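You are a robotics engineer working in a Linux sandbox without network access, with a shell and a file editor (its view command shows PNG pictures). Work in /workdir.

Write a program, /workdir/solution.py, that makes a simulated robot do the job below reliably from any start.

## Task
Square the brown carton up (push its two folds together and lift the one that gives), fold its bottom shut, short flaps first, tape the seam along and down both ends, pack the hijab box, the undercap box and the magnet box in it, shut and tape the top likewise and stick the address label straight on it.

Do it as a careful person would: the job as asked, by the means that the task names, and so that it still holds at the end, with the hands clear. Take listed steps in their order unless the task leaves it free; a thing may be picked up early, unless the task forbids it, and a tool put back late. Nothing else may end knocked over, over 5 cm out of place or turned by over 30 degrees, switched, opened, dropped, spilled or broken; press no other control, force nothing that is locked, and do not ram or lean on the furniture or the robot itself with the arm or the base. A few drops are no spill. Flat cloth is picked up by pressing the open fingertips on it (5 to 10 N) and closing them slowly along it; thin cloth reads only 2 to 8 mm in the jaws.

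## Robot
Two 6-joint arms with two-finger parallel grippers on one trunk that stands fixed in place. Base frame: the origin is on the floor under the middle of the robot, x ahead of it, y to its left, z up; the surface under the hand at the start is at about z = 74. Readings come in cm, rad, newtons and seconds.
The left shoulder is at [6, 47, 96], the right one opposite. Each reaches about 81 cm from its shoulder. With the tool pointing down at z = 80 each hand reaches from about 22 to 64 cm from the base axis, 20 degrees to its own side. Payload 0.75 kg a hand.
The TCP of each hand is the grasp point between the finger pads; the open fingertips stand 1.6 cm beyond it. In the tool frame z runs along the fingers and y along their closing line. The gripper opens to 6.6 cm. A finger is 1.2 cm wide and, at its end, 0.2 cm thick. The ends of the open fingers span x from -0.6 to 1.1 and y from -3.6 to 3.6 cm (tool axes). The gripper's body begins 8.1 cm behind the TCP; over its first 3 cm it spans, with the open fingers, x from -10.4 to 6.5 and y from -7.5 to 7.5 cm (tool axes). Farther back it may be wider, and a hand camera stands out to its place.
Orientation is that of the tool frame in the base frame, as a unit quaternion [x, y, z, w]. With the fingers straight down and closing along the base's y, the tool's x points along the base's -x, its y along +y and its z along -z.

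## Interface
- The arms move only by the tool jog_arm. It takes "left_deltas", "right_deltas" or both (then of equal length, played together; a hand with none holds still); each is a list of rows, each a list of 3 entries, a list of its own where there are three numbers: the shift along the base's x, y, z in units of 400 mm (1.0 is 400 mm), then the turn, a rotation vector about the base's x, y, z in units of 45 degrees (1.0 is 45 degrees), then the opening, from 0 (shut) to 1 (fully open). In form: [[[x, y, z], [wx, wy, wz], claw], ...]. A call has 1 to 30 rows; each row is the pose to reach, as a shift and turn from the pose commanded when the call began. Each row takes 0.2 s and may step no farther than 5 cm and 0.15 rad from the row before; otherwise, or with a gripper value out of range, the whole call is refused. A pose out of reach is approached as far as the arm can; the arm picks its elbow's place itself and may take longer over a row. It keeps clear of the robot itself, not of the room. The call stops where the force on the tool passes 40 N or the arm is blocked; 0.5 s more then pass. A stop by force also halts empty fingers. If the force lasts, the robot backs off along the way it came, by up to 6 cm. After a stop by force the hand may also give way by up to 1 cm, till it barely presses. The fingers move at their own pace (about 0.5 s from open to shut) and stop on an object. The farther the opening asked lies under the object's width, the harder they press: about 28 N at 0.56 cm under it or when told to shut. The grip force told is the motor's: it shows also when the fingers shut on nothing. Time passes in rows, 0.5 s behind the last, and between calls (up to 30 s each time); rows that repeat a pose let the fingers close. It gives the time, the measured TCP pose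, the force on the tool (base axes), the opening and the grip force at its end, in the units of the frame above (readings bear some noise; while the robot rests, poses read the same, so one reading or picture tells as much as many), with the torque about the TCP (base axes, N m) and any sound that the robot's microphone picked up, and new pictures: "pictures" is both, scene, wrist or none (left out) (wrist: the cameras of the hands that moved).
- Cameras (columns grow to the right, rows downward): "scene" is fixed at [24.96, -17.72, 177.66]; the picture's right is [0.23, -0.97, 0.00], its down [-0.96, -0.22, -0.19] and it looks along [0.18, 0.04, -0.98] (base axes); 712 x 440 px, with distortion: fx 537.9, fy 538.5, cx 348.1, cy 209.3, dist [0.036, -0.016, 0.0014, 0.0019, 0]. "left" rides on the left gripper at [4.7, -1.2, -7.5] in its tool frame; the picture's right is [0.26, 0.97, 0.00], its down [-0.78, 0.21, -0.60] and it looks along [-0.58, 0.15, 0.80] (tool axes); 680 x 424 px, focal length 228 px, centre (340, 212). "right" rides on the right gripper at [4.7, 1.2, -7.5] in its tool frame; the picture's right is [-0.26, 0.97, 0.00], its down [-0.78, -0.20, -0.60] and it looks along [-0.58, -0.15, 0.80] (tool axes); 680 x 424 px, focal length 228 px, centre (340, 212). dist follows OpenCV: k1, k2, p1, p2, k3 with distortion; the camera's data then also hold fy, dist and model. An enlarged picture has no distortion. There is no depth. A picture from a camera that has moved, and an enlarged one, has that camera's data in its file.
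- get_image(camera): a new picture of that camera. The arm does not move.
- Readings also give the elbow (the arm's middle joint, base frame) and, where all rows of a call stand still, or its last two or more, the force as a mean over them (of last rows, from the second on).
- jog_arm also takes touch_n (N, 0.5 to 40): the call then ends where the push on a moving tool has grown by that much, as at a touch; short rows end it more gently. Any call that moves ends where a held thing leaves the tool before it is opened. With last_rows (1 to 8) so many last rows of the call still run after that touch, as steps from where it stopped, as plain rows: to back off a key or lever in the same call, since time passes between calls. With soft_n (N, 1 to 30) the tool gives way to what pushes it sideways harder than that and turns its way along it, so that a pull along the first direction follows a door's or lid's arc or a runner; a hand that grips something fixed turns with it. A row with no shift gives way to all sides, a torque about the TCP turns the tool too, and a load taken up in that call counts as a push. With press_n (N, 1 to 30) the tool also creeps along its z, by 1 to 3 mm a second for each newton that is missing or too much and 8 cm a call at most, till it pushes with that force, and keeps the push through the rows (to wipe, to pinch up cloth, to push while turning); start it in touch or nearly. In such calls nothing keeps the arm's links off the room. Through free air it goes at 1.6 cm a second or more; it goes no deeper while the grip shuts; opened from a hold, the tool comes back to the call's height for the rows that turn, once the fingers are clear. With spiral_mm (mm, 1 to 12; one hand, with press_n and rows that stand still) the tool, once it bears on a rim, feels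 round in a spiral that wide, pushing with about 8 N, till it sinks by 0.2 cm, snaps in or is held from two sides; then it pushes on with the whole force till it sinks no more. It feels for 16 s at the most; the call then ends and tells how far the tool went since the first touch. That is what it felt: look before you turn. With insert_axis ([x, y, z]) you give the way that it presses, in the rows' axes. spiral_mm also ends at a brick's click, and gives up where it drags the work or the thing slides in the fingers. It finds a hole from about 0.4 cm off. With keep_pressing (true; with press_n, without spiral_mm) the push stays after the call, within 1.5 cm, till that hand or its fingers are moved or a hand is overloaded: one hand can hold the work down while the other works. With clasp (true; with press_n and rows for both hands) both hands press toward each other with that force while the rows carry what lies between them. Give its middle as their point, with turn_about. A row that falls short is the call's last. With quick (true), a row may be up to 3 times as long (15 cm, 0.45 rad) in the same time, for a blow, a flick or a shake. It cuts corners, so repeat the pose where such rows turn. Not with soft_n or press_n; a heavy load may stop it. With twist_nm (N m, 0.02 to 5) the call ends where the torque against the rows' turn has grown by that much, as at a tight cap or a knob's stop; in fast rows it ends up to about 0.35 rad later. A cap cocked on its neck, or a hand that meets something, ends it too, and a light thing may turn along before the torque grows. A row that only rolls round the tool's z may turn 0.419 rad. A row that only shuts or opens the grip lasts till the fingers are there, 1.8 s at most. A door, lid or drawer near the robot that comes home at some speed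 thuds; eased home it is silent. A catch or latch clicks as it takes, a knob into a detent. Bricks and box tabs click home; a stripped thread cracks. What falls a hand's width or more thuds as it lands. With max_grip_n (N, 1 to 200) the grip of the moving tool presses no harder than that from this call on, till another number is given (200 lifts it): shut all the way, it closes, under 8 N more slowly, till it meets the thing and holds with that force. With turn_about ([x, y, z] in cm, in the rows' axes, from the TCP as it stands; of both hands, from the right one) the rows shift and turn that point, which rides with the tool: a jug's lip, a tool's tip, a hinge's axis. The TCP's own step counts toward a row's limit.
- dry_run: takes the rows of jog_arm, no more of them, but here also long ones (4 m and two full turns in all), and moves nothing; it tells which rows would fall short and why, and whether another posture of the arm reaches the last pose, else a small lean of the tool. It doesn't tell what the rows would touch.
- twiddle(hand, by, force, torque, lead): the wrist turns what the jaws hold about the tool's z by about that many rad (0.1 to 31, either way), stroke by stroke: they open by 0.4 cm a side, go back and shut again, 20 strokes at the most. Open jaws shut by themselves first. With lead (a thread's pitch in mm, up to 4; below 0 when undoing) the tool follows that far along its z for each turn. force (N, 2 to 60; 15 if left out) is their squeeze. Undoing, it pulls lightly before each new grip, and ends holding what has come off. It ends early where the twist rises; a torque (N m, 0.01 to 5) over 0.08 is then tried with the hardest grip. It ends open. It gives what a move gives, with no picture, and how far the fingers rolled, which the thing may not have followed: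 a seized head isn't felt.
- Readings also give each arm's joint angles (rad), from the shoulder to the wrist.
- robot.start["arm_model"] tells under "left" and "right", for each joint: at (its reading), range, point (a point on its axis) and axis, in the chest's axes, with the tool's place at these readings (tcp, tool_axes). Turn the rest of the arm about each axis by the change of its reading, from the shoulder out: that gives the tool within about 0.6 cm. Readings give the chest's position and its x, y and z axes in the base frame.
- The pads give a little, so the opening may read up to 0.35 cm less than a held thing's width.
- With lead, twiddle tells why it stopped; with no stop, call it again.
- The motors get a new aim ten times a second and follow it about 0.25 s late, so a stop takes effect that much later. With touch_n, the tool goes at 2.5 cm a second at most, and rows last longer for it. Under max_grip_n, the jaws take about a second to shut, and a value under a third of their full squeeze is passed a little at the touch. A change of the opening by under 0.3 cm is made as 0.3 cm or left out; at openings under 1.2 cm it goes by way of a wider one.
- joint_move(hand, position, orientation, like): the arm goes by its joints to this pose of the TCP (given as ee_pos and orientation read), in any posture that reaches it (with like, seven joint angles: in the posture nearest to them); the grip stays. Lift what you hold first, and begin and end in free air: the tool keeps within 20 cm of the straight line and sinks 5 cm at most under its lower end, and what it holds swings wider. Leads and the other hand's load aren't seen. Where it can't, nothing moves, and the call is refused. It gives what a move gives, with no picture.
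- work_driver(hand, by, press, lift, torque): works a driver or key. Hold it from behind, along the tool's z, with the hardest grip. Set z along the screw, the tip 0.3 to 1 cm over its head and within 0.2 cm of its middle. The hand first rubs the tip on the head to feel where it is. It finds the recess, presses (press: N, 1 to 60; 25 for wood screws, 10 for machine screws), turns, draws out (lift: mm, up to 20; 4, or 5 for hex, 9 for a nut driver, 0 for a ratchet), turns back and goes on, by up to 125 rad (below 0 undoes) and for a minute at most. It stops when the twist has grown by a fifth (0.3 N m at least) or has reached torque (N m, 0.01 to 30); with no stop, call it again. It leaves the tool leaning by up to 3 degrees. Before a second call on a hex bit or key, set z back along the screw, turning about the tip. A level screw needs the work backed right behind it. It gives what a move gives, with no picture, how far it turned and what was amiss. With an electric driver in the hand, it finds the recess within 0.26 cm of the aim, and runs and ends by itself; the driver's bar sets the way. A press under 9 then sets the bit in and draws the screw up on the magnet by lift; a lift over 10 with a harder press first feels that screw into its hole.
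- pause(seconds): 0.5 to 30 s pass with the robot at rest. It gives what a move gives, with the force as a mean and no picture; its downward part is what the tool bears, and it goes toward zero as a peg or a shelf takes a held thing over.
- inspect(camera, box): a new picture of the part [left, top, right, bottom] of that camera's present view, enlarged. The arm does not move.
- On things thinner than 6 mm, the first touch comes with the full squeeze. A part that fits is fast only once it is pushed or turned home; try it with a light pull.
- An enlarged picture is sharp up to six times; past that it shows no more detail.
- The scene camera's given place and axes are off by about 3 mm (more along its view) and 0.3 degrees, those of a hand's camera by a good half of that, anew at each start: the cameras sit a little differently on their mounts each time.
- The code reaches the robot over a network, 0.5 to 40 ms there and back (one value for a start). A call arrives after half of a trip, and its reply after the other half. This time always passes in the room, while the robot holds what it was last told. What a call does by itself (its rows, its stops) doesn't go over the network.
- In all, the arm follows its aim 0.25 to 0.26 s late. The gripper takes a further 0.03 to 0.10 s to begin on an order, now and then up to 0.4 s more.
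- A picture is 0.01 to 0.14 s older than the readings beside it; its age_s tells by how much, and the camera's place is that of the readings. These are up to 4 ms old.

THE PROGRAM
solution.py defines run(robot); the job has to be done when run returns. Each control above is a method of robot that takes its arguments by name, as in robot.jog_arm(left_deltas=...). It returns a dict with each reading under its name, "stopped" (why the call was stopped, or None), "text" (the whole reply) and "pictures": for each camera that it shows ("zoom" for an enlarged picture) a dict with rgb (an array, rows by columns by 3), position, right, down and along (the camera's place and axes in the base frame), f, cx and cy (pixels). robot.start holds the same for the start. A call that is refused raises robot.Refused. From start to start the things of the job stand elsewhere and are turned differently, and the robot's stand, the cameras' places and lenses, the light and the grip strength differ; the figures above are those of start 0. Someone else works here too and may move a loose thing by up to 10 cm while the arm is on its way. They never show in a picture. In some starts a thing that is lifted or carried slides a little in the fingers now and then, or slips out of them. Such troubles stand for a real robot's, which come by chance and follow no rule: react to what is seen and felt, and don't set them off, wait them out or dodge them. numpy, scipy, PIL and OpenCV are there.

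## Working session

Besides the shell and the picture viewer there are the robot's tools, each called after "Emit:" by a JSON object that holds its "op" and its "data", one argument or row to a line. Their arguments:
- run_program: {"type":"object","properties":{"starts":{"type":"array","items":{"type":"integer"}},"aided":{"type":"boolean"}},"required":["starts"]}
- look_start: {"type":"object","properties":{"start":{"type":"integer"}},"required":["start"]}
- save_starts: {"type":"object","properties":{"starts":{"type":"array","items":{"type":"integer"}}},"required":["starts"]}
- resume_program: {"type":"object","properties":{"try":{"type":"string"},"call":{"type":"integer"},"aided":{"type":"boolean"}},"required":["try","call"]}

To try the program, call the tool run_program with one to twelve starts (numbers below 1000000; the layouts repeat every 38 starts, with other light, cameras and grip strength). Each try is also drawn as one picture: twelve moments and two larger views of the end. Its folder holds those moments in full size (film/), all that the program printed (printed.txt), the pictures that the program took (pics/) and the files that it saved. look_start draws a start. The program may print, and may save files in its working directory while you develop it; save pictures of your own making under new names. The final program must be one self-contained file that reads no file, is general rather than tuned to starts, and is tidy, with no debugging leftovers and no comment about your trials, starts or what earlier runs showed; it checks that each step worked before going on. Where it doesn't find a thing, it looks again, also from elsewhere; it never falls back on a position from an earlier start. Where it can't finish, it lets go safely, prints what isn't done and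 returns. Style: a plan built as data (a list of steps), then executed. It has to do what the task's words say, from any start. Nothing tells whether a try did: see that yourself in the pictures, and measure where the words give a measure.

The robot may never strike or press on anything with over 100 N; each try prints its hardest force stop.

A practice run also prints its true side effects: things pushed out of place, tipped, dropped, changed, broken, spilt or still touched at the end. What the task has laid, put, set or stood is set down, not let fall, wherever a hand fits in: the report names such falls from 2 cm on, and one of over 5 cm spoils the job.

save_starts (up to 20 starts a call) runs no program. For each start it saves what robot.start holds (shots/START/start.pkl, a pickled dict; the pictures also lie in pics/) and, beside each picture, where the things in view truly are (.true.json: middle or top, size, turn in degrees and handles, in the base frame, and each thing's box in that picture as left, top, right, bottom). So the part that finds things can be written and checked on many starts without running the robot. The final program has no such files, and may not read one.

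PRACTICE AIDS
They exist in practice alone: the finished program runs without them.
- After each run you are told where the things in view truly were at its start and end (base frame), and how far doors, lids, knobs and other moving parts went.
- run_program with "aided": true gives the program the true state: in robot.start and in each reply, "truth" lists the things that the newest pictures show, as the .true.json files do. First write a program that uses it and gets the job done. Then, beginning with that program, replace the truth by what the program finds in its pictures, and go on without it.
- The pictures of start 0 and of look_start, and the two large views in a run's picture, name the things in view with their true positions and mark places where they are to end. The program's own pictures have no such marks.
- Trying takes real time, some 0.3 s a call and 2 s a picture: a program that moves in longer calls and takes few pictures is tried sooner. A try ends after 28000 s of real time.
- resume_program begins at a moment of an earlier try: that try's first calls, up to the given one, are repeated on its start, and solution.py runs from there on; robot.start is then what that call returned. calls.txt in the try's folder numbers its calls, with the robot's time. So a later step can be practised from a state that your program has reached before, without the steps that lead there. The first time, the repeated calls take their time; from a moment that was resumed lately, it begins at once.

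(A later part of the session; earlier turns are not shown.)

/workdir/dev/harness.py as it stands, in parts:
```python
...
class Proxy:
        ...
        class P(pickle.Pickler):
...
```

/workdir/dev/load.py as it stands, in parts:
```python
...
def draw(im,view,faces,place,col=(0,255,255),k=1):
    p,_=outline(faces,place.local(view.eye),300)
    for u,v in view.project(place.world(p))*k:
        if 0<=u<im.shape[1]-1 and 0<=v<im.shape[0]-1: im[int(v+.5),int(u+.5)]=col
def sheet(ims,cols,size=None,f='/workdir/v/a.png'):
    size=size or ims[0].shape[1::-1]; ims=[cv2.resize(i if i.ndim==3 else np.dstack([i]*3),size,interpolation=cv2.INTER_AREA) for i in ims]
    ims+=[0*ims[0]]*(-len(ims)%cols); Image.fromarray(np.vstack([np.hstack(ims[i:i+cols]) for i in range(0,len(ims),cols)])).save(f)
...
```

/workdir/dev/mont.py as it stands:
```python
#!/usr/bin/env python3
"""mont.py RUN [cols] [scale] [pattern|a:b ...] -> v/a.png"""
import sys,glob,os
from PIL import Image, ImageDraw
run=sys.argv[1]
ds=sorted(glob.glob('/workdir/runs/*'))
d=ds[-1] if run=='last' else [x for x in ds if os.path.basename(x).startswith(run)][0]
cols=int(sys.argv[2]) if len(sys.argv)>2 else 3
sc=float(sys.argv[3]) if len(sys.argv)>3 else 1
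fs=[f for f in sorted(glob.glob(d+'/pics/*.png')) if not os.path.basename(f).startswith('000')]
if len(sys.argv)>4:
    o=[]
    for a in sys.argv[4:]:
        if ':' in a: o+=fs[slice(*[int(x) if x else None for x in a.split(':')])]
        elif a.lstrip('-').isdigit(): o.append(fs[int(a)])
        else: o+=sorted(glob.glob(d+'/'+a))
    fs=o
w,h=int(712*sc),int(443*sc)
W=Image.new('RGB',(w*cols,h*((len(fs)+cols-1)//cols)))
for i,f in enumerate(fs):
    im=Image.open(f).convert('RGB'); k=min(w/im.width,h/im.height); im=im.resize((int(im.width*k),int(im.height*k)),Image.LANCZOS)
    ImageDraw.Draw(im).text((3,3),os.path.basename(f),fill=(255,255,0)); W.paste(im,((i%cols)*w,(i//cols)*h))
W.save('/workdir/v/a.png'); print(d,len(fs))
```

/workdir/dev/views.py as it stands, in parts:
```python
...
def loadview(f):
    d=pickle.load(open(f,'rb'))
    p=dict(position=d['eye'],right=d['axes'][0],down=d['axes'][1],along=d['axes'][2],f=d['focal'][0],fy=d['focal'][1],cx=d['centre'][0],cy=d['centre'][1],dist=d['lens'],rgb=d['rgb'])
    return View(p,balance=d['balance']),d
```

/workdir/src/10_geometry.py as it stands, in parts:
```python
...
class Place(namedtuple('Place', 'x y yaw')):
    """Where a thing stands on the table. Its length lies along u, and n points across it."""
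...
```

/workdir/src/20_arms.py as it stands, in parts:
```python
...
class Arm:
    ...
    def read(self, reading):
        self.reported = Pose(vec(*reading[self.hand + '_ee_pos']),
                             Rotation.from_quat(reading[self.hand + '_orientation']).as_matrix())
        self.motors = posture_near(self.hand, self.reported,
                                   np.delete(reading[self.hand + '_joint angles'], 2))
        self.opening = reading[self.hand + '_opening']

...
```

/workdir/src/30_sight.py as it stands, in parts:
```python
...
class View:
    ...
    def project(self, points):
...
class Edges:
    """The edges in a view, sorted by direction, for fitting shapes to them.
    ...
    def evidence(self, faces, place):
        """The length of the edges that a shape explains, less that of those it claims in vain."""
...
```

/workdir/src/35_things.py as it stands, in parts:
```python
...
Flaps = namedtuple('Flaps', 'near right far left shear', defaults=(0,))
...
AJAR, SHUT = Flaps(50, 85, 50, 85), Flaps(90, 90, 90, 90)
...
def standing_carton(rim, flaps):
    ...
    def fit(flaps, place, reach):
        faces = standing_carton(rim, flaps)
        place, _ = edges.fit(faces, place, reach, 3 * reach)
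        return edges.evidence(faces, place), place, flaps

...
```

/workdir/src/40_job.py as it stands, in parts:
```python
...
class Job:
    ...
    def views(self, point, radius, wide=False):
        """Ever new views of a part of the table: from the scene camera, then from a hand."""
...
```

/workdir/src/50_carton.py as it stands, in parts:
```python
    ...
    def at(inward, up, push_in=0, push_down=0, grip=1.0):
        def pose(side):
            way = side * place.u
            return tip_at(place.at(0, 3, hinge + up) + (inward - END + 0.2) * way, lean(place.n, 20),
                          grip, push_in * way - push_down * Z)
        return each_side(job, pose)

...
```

Emit:
{"op": "resume_program", "data": {
  "try": "099_start22",
  "call": 394,
  "aided": true
}}

```text
start 22: the program ran to its end; ended at 770 s after 12 calls; force stops 0; side effects: none; picture: runs/100_start22/film.png
truly, at the start (base frame, cm): brown carton middle [38.6, -7.2, 74.2], turned -85.0 degrees; hijab box middle [48.9, 30.0, 75.9], turned -92.0 degrees; brown carton inside top [34.2, -7.5, 81.8], turned -85.0 degrees; undercap box middle [47.6, 11.6, 75.7], turned 17.0 degrees; magnet box middle [34.1, 22.8, 75.3], turned -104.0 degrees; address label middle [60.0, 24.3, 81.5], turned -60.0 degrees; rung bracket middle [38.3, 40.5, 76.1], turned -90.0 degrees; brown carton left bottom flap middle [29.9, -4.4, 74.8], turned to 0.0 degrees (shut 90.0, open 0.0); brown carton front bottom flap middle [29.8, -7.9, 74.2], turned to 0.0 degrees (shut 90.0, open 0.0); rung bracket middle [44.1, 40.5, 76.1], turned -86.0 degrees; brown carton left wall middle [38.4, -3.7, 74.8], turned to 2.0 degrees (shut 90.0, open 0.0); rung bracket middle [32.5,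 40.5, 76.1], turned -94.0 degrees; rung bracket middle [49.9, 40.5, 76.1], turned -94.0 degrees; brown carton back bottom flap middle [31.0, -22.8, 75.1], turned to 0.0 degrees (shut 90.0, open 0.0); brown carton back wall middle [39.9, -22.1, 75.1], turned to 178.0 degrees (shut 90.0, open 0.0); rung middle [46.5, 45.7, 75.9], turned 0.0 degrees
truly, at the end (base frame, cm): brown carton middle [43.3, 0.3, 79.2], turned -52.0 degrees; hijab box middle [37.1, -3.4, 76.4], turned -141.0 degrees; undercap box middle [37.1, -3.8, 80.0], turned -140.0 degrees; magnet box middle [37.3, -4.0, 83.0], turned 41.0 degrees; address label middle [60.0, 24.3, 81.5], turned -60.0 degrees; rung bracket middle [32.5, 40.5, 76.1], turned -94.0 degrees; brown carton back top flap middle [29.1, -10.8, 87.1], turned to -43.9 degrees (shut 90.0, open 0.0); rung bracket middle [38.3, 40.5, 76.1], turned -90.0 degrees; rung bracket middle [44.1, 40.5, 76.1], turned -86.0 degrees; rung middle [46.5, 45.7, 75.9], turned 0.0 degrees; brown carton right top flap middle [41.8, -10.2, 84.1], turned to 87.5 degrees (shut 90.0, open 0.0); rung bracket middle [49.9, 40.5, 76.1], turned -94.0 degrees; rung middle [46.5, 50.5, 75.9], turned 0.0 degrees; brown carton back wall middle [31.2, -9.2, 79.2], turned to 90.2 degrees (shut 90.0, open 0.0); brown carton right wall middle [44.1, -13.2, 79.2], turned to 89.8 degrees (shut 90.0, open 0.0); rung rest middle [46.5, 50.5, 75.0], turned -90.0 degrees
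truly, parts that move: brown carton left bottom flap turns from 90 (shut) to 0 (open) degrees: 0 at the start, 0 to 90 on the way, 89.8 at the end; brown carton front bottom flap turns from 90 (shut) to 0 (open) degrees: 0 at the start, 0 to 90.3 on the way, 90.1 at the end; brown carton left wall turns from 90 (shut) to 0 (open) degrees: 2 at the start, 2 to 89.8 on the way, 89.8 at the end; brown carton back bottom flap turns from 90 (shut) to 0 (open) degrees: 0 at the start, 0 to 90.1 on the way, 90 at the end; brown carton back wall turns from 90 (shut) to 0 (open) degrees: 178 at the start, 90.2 to 178 on the way, 90.2 at the end; brown carton right top flap turns from 90 (shut) to 0 (open) degrees: 0 at the start, 0 to 151.3 on the way, 87.5 at the end; brown carton back top flap turns from 90 (shut) to 0 (open) degrees: 0.9 at the start, -76.9 to 0.9 on the way, -43.9 at the end; brown carton right wall turns from 90 (shut) to 0 (open) degrees: 89.8 at the start, 89.8 to 89.8 on the way, 89.8 at the end
FAILED fold_short_flaps Trouble('the short flaps do not stay down')
```

```bash
cd /workdir; ./lg 100 200 | grep -v '!! call.*heard'; python dev/mont.py last 4 0.5
```

```text
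/workdir/runs/100_start22
>> fold_short_flaps call 394 t=736
   fit_standing_carton ([37.4, -4.4, -52.5], (-42, 0, -42, 0, 0)) TRUE [37.7, -4.3, -52.0] {'btf': -44, 'rtf': 0, 'ltf': 0, 'bw': 90} (79.2, 90) 3.2s
   fit_standing_carton ([37.3, -4.4, -51.1], (-42, 85, -42, -6, 0)) TRUE [37.4, -4.3, -52.0] {'btf': -44, 'rtf': 88, 'bw': 90, 'rw': 90} (79.2, 90) 2.3s
Traceback (most recent call last):
  File "solution.py", line 2323, in steps
    try: f(job)
         ~^^^^^
  File "solution.py", line 1611, in fold_short_flaps
    raise Trouble('the short flaps do not stay down')
<run_path>.Trouble: the short flaps do not stay down

/workdir/runs/100_start22 2
```

View /workdir/v/a.png

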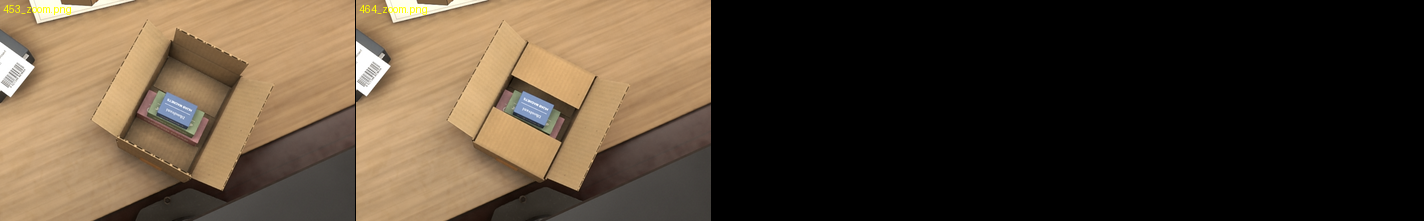

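```bash
cd /workdir; cat dev/views.py; cat dev/t41.py; ls runs/*/views/*standing* | wc -l; cat > dev/t44.py <<'EOF'
from views import *
ims=[]
for f,fl in (('runs/100_start22/views',Flaps(-44,88,-44,88)),('runs/098_start22/views',SHUT)):
    g=sorted(glob.glob('/workdir/'+f+'/*standing*'))[1]; v,d=loadview(g)
    e=Edges(v); P,_=e.fit(standing_carton(d['rim'],fl),Place(*d['true']),1,3); im=v.rgb.copy(); draw(im,v,standing_carton(d['rim'],fl),P); c=v.project(P.at(up=d['rim'])).astype(int); ims.append(im[max(0,c[1]-190):c[1]+190,c[0]-190:c[0]+190])
    for n in ('near','right','far','left'): print(n,[round(e.evidence(standing_carton(d['rim'],fl._replace(**{n:a})),P)) for a in range(-90,91,12)])
sheet(ims,2,(700,700))
EOF
cd dev; python t44.py
```

```text
exec(open('/workdir/dev/load.py').read())
def loadview(f):
    d=pickle.load(open(f,'rb'))
    p=dict(position=d['eye'],right=d['axes'][0],down=d['axes'][1],along=d['axes'][2],f=d['focal'][0],fy=d['focal'][1],cx=d['centre'][0],cy=d['centre'][1],dist=d['lens'],rgb=d['rgb'])
    return View(p,balance=d['balance']),d
exec(open('/workdir/dev/views.py').read())
import time
def ang(d): return {''.join(w[0] for w in t['name'][13:].split()):round(t['now']) for t in d['truth'] if t['name'].startswith('brown') and 'now' in t and abs(t['now'])>1}
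for f in sorted(glob.glob('runs/*/views/*lying*')):
    v,d=loadview(f); t=time.time(); r=fit_lying_carton(v,Place(*d['guess']),d['reach'],d['angles'])
    print(f[5:8],r and (np.round(r[0],1),r[1],round(Edges(v).evidence(lying_carton(r[1]),r[0]))),d['true'],ang(d),round(time.time()-t,1))
for f in sorted(glob.glob('runs/*/views/*standing*')):
    v,d=loadview(f); t=time.time(); r=fit_standing_carton(v,d['rim'],Place(*d['guess']),Flaps(*d['flaps']),d['reach'])
    print(f[5:8],r and (np.round(r[0],1),tuple(r[1])),d['true'],ang(d),round(time.time()-t,1))
24
near [63, 63, 63, 66, 82, 65, 64, 64, 71, 62, 58, 59, 53, 52, 53, 62]
right [61, 61, 61, 62, 62, 62, 64, 65, 66, 72, 65, 69, 68, 68, 73, 81]
far [65, 65, 66, 65, 83, 65, 66, 67, 75, 65, 64, 60, 57, 56, 57, 65]
left [64, 64, 65, 64, 66, 68, 71, 80, 73, 71, 69, 69, 68, 78, 82, 82]
near [11, 11, 11, 8, 8, 12, 20, 33, 11, 13, 15, 30, 19, 18, 24, 31]
right [31, 31, 31, 31, 31, 31, 31, 31, 31, 31, 31, 31, 31, 31, 31, 31]
far [8, 8, 8, 8, 8, 8, 9, 13, 13, 11, 13, 17, 26, 18, 19, 31]
left [31, 31, 31, 31, 31, 31, 31, 31, 31, 31, 31, 31, 31, 31, 31, 31]
```

View /workdir/v/a.png

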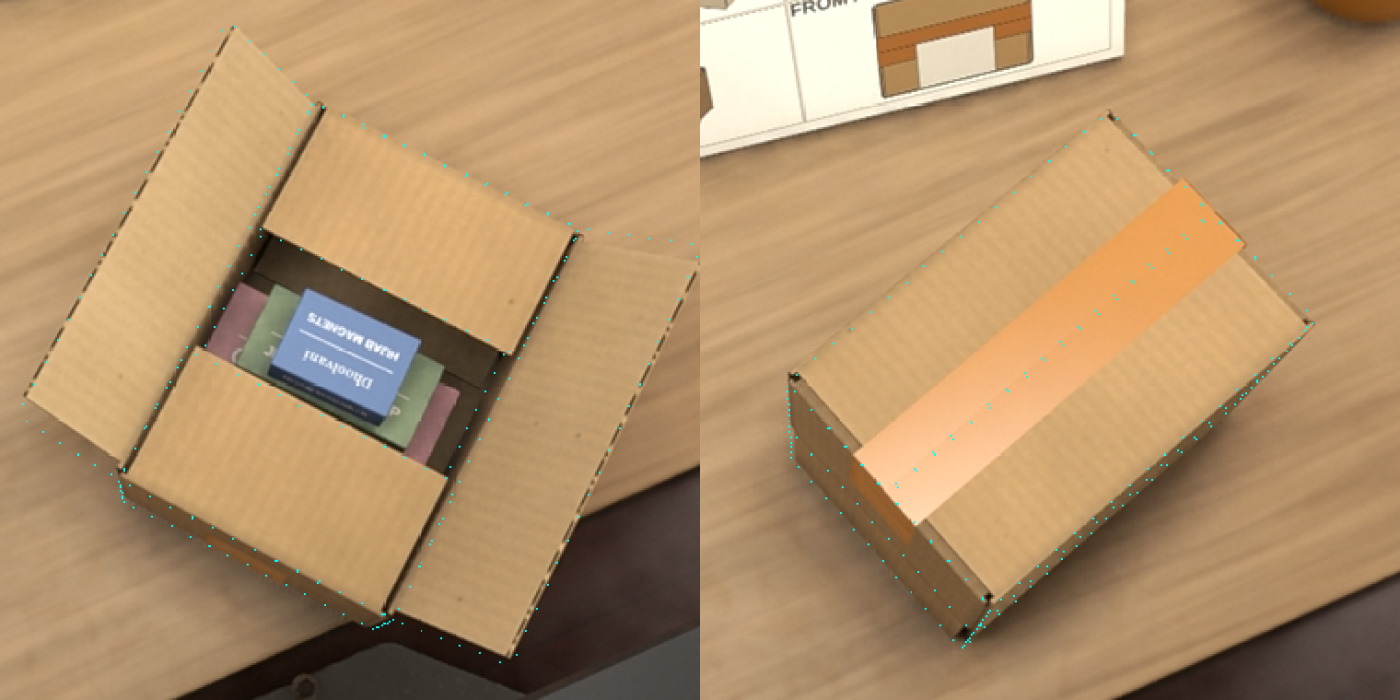

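```bash
cd /workdir; cat > dev/t45.py <<'EOF'
exec(open('/workdir/dev/views.py').read())
seen={}
for f in sorted(glob.glob('runs/*/views/*standing*')):
    v,d=loadview(f)
    for t in d['truth']:
        if t['name'].startswith('brown') and 'size' in t: seen.setdefault(t['name'],t['size'])
print(seen)
EOF
python dev/t45.py
```

```text
{'brown carton': [22.0, 10.1, 0.4], 'brown carton inside': [20.8, 13.8]}
```

```bash
cd /workdir; ls; wc -l src/*.py; ls dev | head -100; ls runs | tail -8
```

```text
build.py
dev
lg
pics
runs
shots
solution.py
src
src_bak1
start0
v
  118 src/10_geometry.py
  442 src/20_arms.py
  255 src/30_sight.py
  159 src/35_things.py
  283 src/40_job.py
  420 src/50_carton.py
  214 src/60_tape.py
  148 src/70_parking.py
  168 src/75_boxes.py
   23 src/80_label.py
 2230 total
__pycache__
crop.py
fr.py
fr2.py
harness.py
kin.py
layouts.py
lib0.py
lib1.py
load.py
mont.py
r1.py
r2.py
r3.py
r4.py
r5.py
r6.py
st.py
t1.py
t10.py
t11.py
t12.py
t13.py
t14.py
t15.py
t16.py
t17.py
t18.py
t19.py
t2.py
t20.py
t21.py
t22.py
t23.py
t24.py
t25.py
t26.py
t27.py
t28.py
t29.py
t3.py
t30.py
t31.py
t32.py
t4.py
t40.py
t41.py
t42.py
t43.py
t44.py
t45.py
t5.py
t6.py
t7.py
t8.py
views.py
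vis0.py
x_flap.py
x_gun.py
x_open.py
x_pack.py
x_tape.py
x_work.py
093_start22
094_start22
095_start22
096_start22
097_start22
098_start22
099_start22
100_start22
```

```bash
cd /workdir; cat src/10_geometry.py src/20_arms.py
```

```text
"""Makes up a carton, packs three boxes in it, tapes it shut and labels it.

The job is the list PLAN at the end of this file. Lengths are in cm, forces in newtons, and
angles in degrees except for joint angles. Everything is in the robot's base frame.
"""
import copy
import itertools
import math
from collections import namedtuple
from functools import partial

import cv2
import numpy as np
from scipy import ndimage, spatial
from scipy.spatial.transform import Rotation

# --------------------------------------------------------------------------------------------
# Geometry
# --------------------------------------------------------------------------------------------

X, Y, Z = np.eye(3)
ZERO = np.zeros(3)
TABLE = 74.0


class Trouble(Exception):
    """A step did not go as planned."""


def vec(*values):
    return np.array(values, float)


def norm(v):
    return float(np.linalg.norm(v))


def unit(v):
    return np.asarray(v, float) / norm(v)


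def sin_cos(degrees):
    return math.sin(math.radians(degrees)), math.cos(math.radians(degrees))


def heading(degrees):
    sin, cos = sin_cos(degrees)
    return vec(cos, sin, 0)


def bearing(v):
    return math.degrees(math.atan2(v[1], v[0]))


def wrap(angle, period=360):
    return (angle + period / 2) % period - period / 2


def matrix(rotation_vector):
    return Rotation.from_rotvec(rotation_vector).as_matrix()


def rotvec(R):
    return Rotation.from_matrix(R).as_rotvec()


def turn(axis, degrees):
    return matrix(unit(axis) * math.radians(degrees))


def lean(direction, tilt, roll=0):
    """Tool axes with the fingers tilted from straight down toward a level direction.

    Without roll the fingers close across that direction and the camera hangs below them.
    """
    sin, cos = sin_cos(tilt)
    z, y = sin * direction - cos * Z, np.cross(Z, direction)
    return np.column_stack([np.cross(y, z), y, z]) @ turn(Z, roll)


class Place(namedtuple('Place', 'x y yaw')):
    """Where a thing stands on the table. Its length lies along u, and n points across it."""

    @property
    def u(self):
        return heading(self.yaw)

    @property
    def n(self):
        return heading(self.yaw + 90)

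    @property
    def axes(self):
        return np.column_stack([self.u, self.n, Z])

    def at(self, along=0.0, across=0.0, up=0.0):
        return vec(self.x, self.y, TABLE) + self.axes @ (along, across, up)

    def world(self, points):
        return self.at() + np.asarray(points) @ self.axes.T

    def local(self, points):
        return (np.asarray(points) - self.at()) @ self.axes

    def shifted(self, along=0.0, across=0.0):
        return Place(*self.at(along, across)[:2], self.yaw)

    def both_ways(self):
        return [self, self._replace(yaw=wrap(self.yaw + 180))]

    def toward(self, other, share):
        return Place(*(a + (b - a) * share for a, b in zip(self, other)))

    def near(self, other, distance, angle, period=180):
        return (norm(self.at() - other.at()) <= distance
                and abs(wrap(self.yaw - other.yaw, period)) <= angle)


# --------------------------------------------------------------------------------------------
# The arms
# --------------------------------------------------------------------------------------------

TIP = 1.6
OPENING = 6.6
SHOULDER = {'left': vec(6, 47, 96), 'right': vec(6, -47, 96)}
MIRROR = {'left': -1, 'right': 1}
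UPPER_ARM, FOREARM, WRIST_TO_TCP = vec(6, 0, 30), 30.0, 20.0
ARM_LENGTH = norm(UPPER_ARM) + FOREARM
JOINT_LOW = vec(-3.05, -1.81, 0.035, -3.05, -1.83, -3.05)
JOINT_HIGH = vec(3.05, 1.22, 3.10, 3.05, 2.19, 3.05)
WRIST_BEND = 4
FOLDED = vec(0.1, -0.35, 2.0)
RAISED = vec(-0.35, 1.3)

# The joints are soft: their stiffness (N cm/rad), how far friction and gravity leave them behind
# their command (rad), and how uncertain the torques are that follow from this (N cm).
STIFFNESS = vec(6000, 26500, 22700, 1200, 4000, 1000)
DRAG = vec(2.2, 10, 6, 3.5, 4, 3) / 1000
SAG = vec(0.5, -6, -3.5, 0, 0, 0) / 1000
TORQUE_NOISE = vec(15, 250, 140, 6, 15, 5)

# A pose of the TCP, the opening (0 to 1) and the force to exert there. None keeps what was.
Pose = namedtuple('Pose', 'p R grip push', defaults=(None,) * 4)


def tip_at(point, R, grip=None, push=None):
    return Pose(point - TIP * R[:, 2], R, grip, push)


def moved(pose, shift):
    return pose._replace(p=pose.p + shift)


def about_z(angle):
    sin, cos = math.sin(angle), math.cos(angle)
    return np.array([[cos, -sin, 0], [sin, cos, 0], [0, 0, 1]])


def about_y(angle):
    sin, cos = math.sin(angle), math.cos(angle)
    return np.array([[cos, 0, sin], [0, 1, 0], [-sin, 0, cos]])


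def chain(hand, q):
    """The TCP's pose at these joint angles, with each joint's axis and a point on it."""
    side, shoulder = MIRROR[hand], SHOULDER[hand]
    base = about_z(side * q[0])
    elbow = shoulder + base @ about_y(q[1]) @ UPPER_ARM
    forearm = base @ about_y(q[1] + q[2])
    wrist = elbow + FOREARM * forearm[:, 2]
    rolled = forearm @ about_z(side * q[3])
    R = rolled @ about_y(q[4]) @ about_z(side * q[5])
    axes = [side * Z, base[:, 1], base[:, 1], side * forearm[:, 2], rolled[:, 1], side * R[:, 2]]
    points = [shoulder, shoulder, elbow, wrist, wrist, wrist]
    return Pose(wrist + WRIST_TO_TCP * R[:, 2], R), np.array(axes), np.array(points)


def jacobian(hand, q, point=ZERO):
    """How a point of the tool (tool axes) moves and turns with the joints."""
    pose, axes, points = chain(hand, q)
    return np.vstack([np.cross(axes, pose.p + pose.R @ point - points).T, axes.T])


def slack(hand, pose):
    """How much farther the arm could stretch at this pose."""
    return ARM_LENGTH - norm(pose.p - WRIST_TO_TCP * pose.R[:, 2] - SHOULDER[hand])


def postures(hand, pose):
    """The joint angles for a pose, with the wrist bent one way and the other."""
    wrist = pose.p - WRIST_TO_TCP * pose.R[:, 2] - SHOULDER[hand]
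    upper, crook = norm(UPPER_ARM), math.atan2(UPPER_ARM[0], UPPER_ARM[2])
    swing, side = math.atan2(wrist[1], wrist[0]), MIRROR[hand]
    bend = math.acos(min(1.0, (wrist @ wrist - upper ** 2 - FOREARM ** 2) / (2 * upper * FOREARM)))
    lift = (math.atan2(norm(wrist[:2]), wrist[2]) - crook
            - math.atan2(FOREARM * math.sin(bend), upper + FOREARM * math.cos(bend)))
    M = (about_z(swing) @ about_y(lift + bend + crook)).T @ pose.R
    roll, spin = math.atan2(M[1, 2], M[0, 2]), math.atan2(M[2, 1], -M[2, 0])
    pitch = math.acos(min(1.0, max(-1.0, M[2, 2])))
    return [vec(side * swing, lift, bend + crook, side * wrap(roll + half, math.tau), sign * pitch,
                side * wrap(spin + half, math.tau)) for sign, half in ((1, 0), (-1, math.pi))]


def posture_near(hand, pose, near):
    options = postures(hand, pose)
    for q in options:
        q[3::2] = near[3::2] + wrap(q[3::2] - near[3::2], math.tau)
    return min(options, key=lambda q: np.abs(q - near).sum())


def blend(a, b, share):
    R = matrix(share * rotvec(b.R @ a.R.T)) @ a.R
    push = None if a.push is None or b.push is None else a.push + share * (b.push - a.push)
    return Pose(a.p + share * (b.p - a.p), R, b.grip, push)


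def steps_between(a, b, length, angle):
    return max(1, math.ceil(max(norm(b.p - a.p) / length, norm(rotvec(b.R @ a.R.T)) / angle) - 1e-6))


def best_posture(hand, path):
    """The posture to begin a path in, and how easily the arm follows it (over 0 if it can)."""
    poses = [path[0]]
    for a, b in zip(path, path[1:]):
        count = steps_between(a, b, 6, 0.2)
        poses += [blend(a, b, (i + 1) / count) for i in range(count)]
    reach = (min(slack(hand, pose) for pose in poses) - 3.5) / 10
    options = []
    for first in postures(hand, path[0]):
        Q = np.array(list(itertools.accumulate(poses, lambda q, pose: posture_near(hand, pose, q),
                                               initial=first)))
        margin = min((Q - JOINT_LOW).min(), (JOINT_HIGH - Q).min(),
                     (Q[:, WRIST_BEND] * np.sign(first[WRIST_BEND])).min() - 0.1) - 0.08
        options.append((min(margin, 0.4) - 0.04 * np.abs(Q[:, 3]).mean(), margin, first))
    _, margin, first = max(options, key=lambda option: option[0])
    return first, min(reach, margin)


class Arm:
    """One arm: where it is meant to be, what it is told, and where it is."""

    def __init__(self, hand, reading):
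        self.hand, self.offsets = hand, np.zeros(6)
        self.empty()
        self.read(reading)
        self.restart(min(1.0, self.opening / OPENING))

    def empty(self):
        self.carry(TIP * Z, 0.0, ZERO, np.zeros((0, 3)))

    def carry(self, point, weight, centre, extent):
        """Notes the held thing: where it works, its weight and centre, and its outer points."""
        self.point, self.weight, self.centre, self.extent = point, weight, centre, extent

    def read(self, reading):
        self.reported = Pose(vec(*reading[self.hand + '_ee_pos']),
                             Rotation.from_quat(reading[self.hand + '_orientation']).as_matrix())
        self.motors = posture_near(self.hand, self.reported,
                                   np.delete(reading[self.hand + '_joint angles'], 2))
        self.opening = reading[self.hand + '_opening']

    @property
    def joints(self):
        return self.motors + self.offsets

    @property
    def pose(self):
        return chain(self.hand, self.joints)[0]

    def restart(self, grip):
        """Takes the measured pose as the commanded one, as the robot does after a stop."""
        self.told, self.goal = self.reported, self.pose._replace(grip=grip, push=ZERO)
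        self.q, self.drag, self.bias, self.trim = self.joints, np.zeros(6), SAG, np.zeros(6)

    def _holding_torque(self, q):
        return self.weight * jacobian(self.hand, q, self.centre)[2]

    def aim(self, goal):
        """The command that brings the soft arm to a goal and makes it push there."""
        q = posture_near(self.hand, goal, self.q)
        self.drag = np.clip(self.drag + (q - self.q) / 0.003, -1, 1)
        self.q, self.goal = q, goal
        torque = goal.push @ jacobian(self.hand, q, self.point)[:3] + self._holding_torque(q)
        lead = DRAG * (1 + self.weight / 12) * self.drag + self.bias + torque / STIFFNESS
        motors = chain(self.hand, q - self.offsets)[0]
        lead = self.trim + jacobian(self.hand, q - self.offsets) @ lead
        command = Pose(motors.p + lead[:3], matrix(lead[3:]) @ motors.R, goal.grip)
        inward = unit(SHOULDER[self.hand] - command.p + WRIST_TO_TCP * command.R[:, 2])
        return moved(command, max(0.0, 1.2 - slack(self.hand, command)) * inward)

    def at(self, place, R, grip=None, push=None):
        """The pose that puts the working point at a place."""
        return Pose(place - R @ self.point, R, grip, push)

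    def place(self):
        """Where the working point is."""
        return self.pose.p + self.pose.R @ self.point

    def lag(self):
        """How far the working point is short of its goal."""
        return self.goal.p + self.goal.R @ self.point - self.place()

    def correct(self):
        """Takes up what the arm falls short by in free air."""
        shift = np.clip(self.goal.p - self.pose.p, -1.5, 1.5)
        twist = np.clip(rotvec(self.goal.R @ self.pose.R.T), -0.06, 0.06)
        self.trim = self.trim + 0.8 * np.r_[shift, twist]

    def nudge(self, shift):
        self.trim = self.trim + np.r_[shift, ZERO]

    def force(self, free=None):
        """The force on the working point, from how far the joints yield.

        free is a direction in which the force is known to be small.
        """
        q, told = self.joints, posture_near(self.hand, self.told, self.motors)
        yielded = self.motors - told + SAG + DRAG * self.drag
        torque = (STIFFNESS * yielded + self._holding_torque(q)) / TORQUE_NOISE
        lever = jacobian(self.hand, q, self.point)[:3].T / TORQUE_NOISE[:, None]
        if free is not None:
            lever, torque = np.vstack([lever, free / 1.5]), np.r_[torque, 0]
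        return np.linalg.lstsq(lever, torque, rcond=None)[0]

    def give(self, direction):
        """How far the working point yields to one newton."""
        lever = direction @ jacobian(self.hand, self.q, self.point)[:3]
        return float((lever ** 2 / STIFFNESS).sum())


def hand_points(grip):
    """Points on the outside of a hand (tool axes): fingers, rail, camera, bracket and wrist."""
    half = grip * OPENING / 2
    points = [(x * (0.6 + 0.34 * back), y * min(half + 0.2 + 0.5 * back, 6.5), TIP - back)
              for back in (0, 1.2, 2.5, 4, 6.5) for x in (-1, 0, 1) for y in (-1, 1)]
    points += [(x, y, z) for x in (-2, 2) for y in (-7.5, -4, 0, 4, 7.5) for z in (-8.1, -11.1)]
    points += [(x, y, z) for x in (-10.4, -7) for y in (-2.2, 2.2) for z in (-8.1, -12)]
    points += [(6.5, y, z) for y in (-2.5, 0, 2.5) for z in (-6.8, -9.5)]
    points += [(x, y, z) for x in (-3.5, 3.5) for y in (-3.5, 3.5) for z in (-15, -19, -23)]
    return np.array(points, float)


def outer_points(pose, extent=np.zeros((0, 3))):
    return pose.p + np.vstack([hand_points(pose.grip), extent]) @ pose.R.T


def sweep(hand, start, end, lift):
    """Poses along a straight line of the joints, with the arm raised in between."""
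    shares = np.linspace(0, 1, 8 + math.ceil(np.abs(end - start).sum() / 0.02))[:, None]
    line = start + shares * (end - start)
    line[:, 1:3] += lift * np.clip(5 * np.minimum(shares, 1 - shares), 0, 1) * (RAISED - line[:, 1:3])
    poses = [chain(hand, q)[0] for q in line]
    kept = poses[:1]
    for pose, following in zip(poses[1:], poses[2:]):
        if steps_between(kept[-1], following, 4.4, 0.135) > 1:
            kept.append(pose)
    return kept[1:] + poses[-1:]


class Body:
    """Both arms, moved together."""

    def __init__(self, robot, room):
        self.robot, self.room = robot, room
        self.left, self.right = self.arms = Arm('left', robot.start), Arm('right', robot.start)
        self.heard = ''

    def _take(self, reading):
        self.heard += reading['text']
        for arm in self.arms:
            arm.read(reading)

    def _jog(self, commands, options):
        rows = {arm.hand + '_deltas': [[((c.p - arm.told.p) / 40).tolist(),
                                        (rotvec(c.R @ arm.told.R.T) / (math.pi / 4)).tolist(),
                                        float(np.clip(c.grip, 0, 1))] for c in path]
                for arm, path in commands.items()}
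        reading = self.robot.jog_arm(**rows, **options)
        self._take(reading)
        for arm, path in commands.items():
            arm.told = path[-1]
        if reading['stopped'] or 'out of reach' in reading['text']:
            for arm in self.arms if reading['stopped'] else commands:
                arm.restart(arm.goal.grip)
            return reading['stopped'] or 'a pose was out of reach'
        return None

    def move(self, waypoints, speed=4.0, spin=0.12, hold=0, may_stop=False, **options):
        """Follows straight lines through waypoints, each a pose for every arm that moves.

        speed and spin are cm and rad to a row. Tells whether the arms got to the end.
        """
        arms = list(waypoints[0])
        last, goals = {arm: arm.goal for arm in arms}, []
        for waypoint in waypoints:
            full = {arm: Pose(*(old if new is None else new
                                for old, new in zip(last[arm], waypoint[arm]))) for arm in arms}
            count = max(max(steps_between(last[arm], full[arm], speed, spin),
                            math.ceil(norm(full[arm].push - last[arm].push) / 2.5)) for arm in arms)
            goals += [{arm: blend(last[arm], full[arm], (i + 1) / count) for arm in arms}
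                      for i in range(count)]
            last = full
        goals += [last] * hold
        self.heard = ''
        while goals:
            commands = {arm: [arm.told] for arm in arms}
            while goals and len(commands[arms[0]]) < 26 and all(
                    norm(rotvec(goals[0][arm].R @ arm.told.R.T)) < 2.7 for arm in arms):
                aims = {arm: arm.aim(goal) for arm, goal in goals.pop(0).items()}
                count = max(steps_between(commands[arm][-1], aims[arm], 4.9, 0.148) for arm in arms)
                for arm, path in commands.items():
                    path += [blend(path[-1], aims[arm], (i + 1) / count) for i in range(count)]
            why = self._jog({arm: path[1:] for arm, path in commands.items()}, options)
            if why and may_stop:
                return False
            if why:
                raise Trouble(f'the arm stopped ({why})')
        return True

    def go(self, arm, *poses, **options):
        return self.move([{arm: pose} for pose in poses], **options)

    def shift(self, arm, by, **options):
        return self.go(arm, Pose(arm.goal.p + by), **options)

    def wait(self, seconds):
        self._take(self.robot.pause(seconds=seconds))

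    def settle(self, *arms, times=1):
        """Brings arms that are in free air onto their goals."""
        for _ in range(times):
            for arm in arms:
                arm.correct()
            self.move([{arm: Pose() for arm in arms}])
        for arm in arms:
            arm.correct()

    def level(self, arm, tolerance=0.06):
        """Works the arm through its friction to just the height of its goal."""
        for _ in range(8):
            short = arm.goal.p[2] - arm.pose.p[2]
            if abs(short) < tolerance:
                return
            change = np.r_[np.linalg.solve(jacobian(arm.hand, arm.q)[:3, :3], short * Z), ZERO]
            reverses = (change * arm.drag < 0) & (np.abs(change) > 0.001)
            arm.drag = np.where(reverses, np.sign(change) / 2, arm.drag)
            arm.bias = arm.bias + change
            self.go(arm, Pose())

    def flip_wrist(self, arm):
        """Bends a nearly straight wrist over to its other side, which jogging cannot do."""
        q = arm.q - arm.offsets
        q[WRIST_BEND] *= -1
        pose = chain(arm.hand, q)[0]
        reading = self.robot.joint_move(hand=arm.hand, position=pose.p.tolist(),
                                        orientation=Rotation.from_matrix(pose.R).as_quat().tolist(),
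                                        like=np.insert(q, 2, 0).tolist())
        self._take(reading)
        arm.restart(arm.goal.grip)
        if reading['stopped']:
            raise Trouble(f"the arm stopped ({reading['stopped']})")
        arm.told = pose

    def _route(self, arm, end, grip):
        """The lowest sweep to a posture that keeps the hand and its load clear of the room."""
        def clearance(pose):
            points = outer_points(pose._replace(grip=grip), arm.extent)
            return min(self.room.clearance(points), points[:, 2].min() - TABLE)

        wanted = min(3.0, 0.8 * clearance(arm.goal), 0.8 * clearance(chain(arm.hand, end)[0]))
        routes = []
        for lift in (0, 0.15, 0.3, 0.5, 0.8):
            poses = sweep(arm.hand, arm.q, end, lift)
            routes.append((min(wanted, *map(clearance, poses)), -lift, poses))
            if routes[-1][0] >= wanted:
                break
        return [pose._replace(grip=grip, push=ZERO) for pose in max(routes, key=lambda r: r[:2])[2]]

    def _sweep(self, ends, grips):
        routes = {arm: self._route(arm, end, grips[arm]) for arm, end in ends.items()}
        for arm in ends:
            arm.trim, arm.bias = np.zeros(6), SAG
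        self.move([{arm: route[min(i, len(route) - 1)] for arm, route in routes.items()}
                   for i in range(max(map(len, routes.values())))], speed=4.5, spin=0.14)

    def travel(self, waypoints):
        """Swings the arms through free air to the first waypoint, in postures that suit them all."""
        ends, grips, folded = {}, {}, {}
        for arm, first in waypoints[0].items():
            ends[arm], ease = best_posture(arm.hand, [waypoint[arm] for waypoint in waypoints])
            if ease < -0.2:
                raise Trouble(f'the {arm.hand} arm cannot reach that')
            grips[arm] = arm.goal.grip if first.grip is None else first.grip
            bend = arm.q[WRIST_BEND]
            if bend * ends[arm][WRIST_BEND] < 0:
                rolls = ends[arm] if bend > 0 else arm.q
                folded[arm] = np.r_[FOLDED, rolls[3], math.copysign(0.3, bend), rolls[5]]
        if folded:
            self._sweep(folded, grips)
        for arm in folded:
            self.flip_wrist(arm)
        self._sweep(ends, grips)
        for arm, end in ends.items():
            if np.abs(arm.joints - end).max() > 0.5:
                raise Trouble(f'the {arm.hand} arm took another posture')
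            arm.correct()

    def reach(self, arm, *poses):
        self.travel([{arm: pose} for pose in poses])


Block = namedtuple('Block', 'place length width height')


def block_distance(block, points):
    local = block.place.local(points)
    beyond = np.stack([np.abs(local[..., 0]) - block.length / 2,
                       np.abs(local[..., 1]) - block.width / 2, local[..., 2] - block.height], -1)
    return np.linalg.norm(np.maximum(beyond, 0), axis=-1) + np.minimum(beyond.max(axis=-1), 0)


class Room:
    """What stands in the hands' way: known things as blocks, and other clutter as maps."""

    CORNER, CELLS, CELL = vec(15, -85), (150, 300), 0.5
    LOW, TALL = 4.5, 30.0

    def __init__(self):
        self.blocks = {'platform': Block(Place(0, 0, 0), 42, 140, 10.5)}
        self.edge = 25.0
        self.clutter, self.free = {}, np.zeros(self.CELLS)

    def cells(self):
        index = np.moveaxis(np.indices(self.CELLS), 0, -1)
        return np.dstack([self.CORNER + self.CELL * index, np.full(self.CELLS, TABLE)])

    def chart(self, low, tall, free):
        """Takes the cells that hold low or tall clutter, and those that are free."""
        self.clutter = {height: self.CELL * ndimage.distance_transform_edt(~mask)
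                        for height, mask in ((self.LOW, low), (self.TALL, tall)) if mask.any()}
        self.free = self.CELL * ndimage.distance_transform_edt(free)

    def _read(self, chart, points):
        index = np.moveaxis((points[..., :2] - self.CORNER) / self.CELL, -1, 0)
        return ndimage.map_coordinates(chart, index, order=1, mode='nearest')

    def elbow_room(self, points):
        """How far points lie inside the free part of the table."""
        return self._read(self.free, points)

    def distances(self, points, without=()):
        """How far points are from everything on the table but the things named."""
        found = [np.hypot(self._read(chart, points), np.maximum(points[..., 2] - TABLE - height, 0))
                 for height, chart in self.clutter.items()]
        found += [block_distance(block, points) for name, block in self.blocks.items()
                  if name not in without]
        return np.min(found, axis=0)

    def clearance(self, points, without=()):
        return float(self.distances(points, without).min())
```

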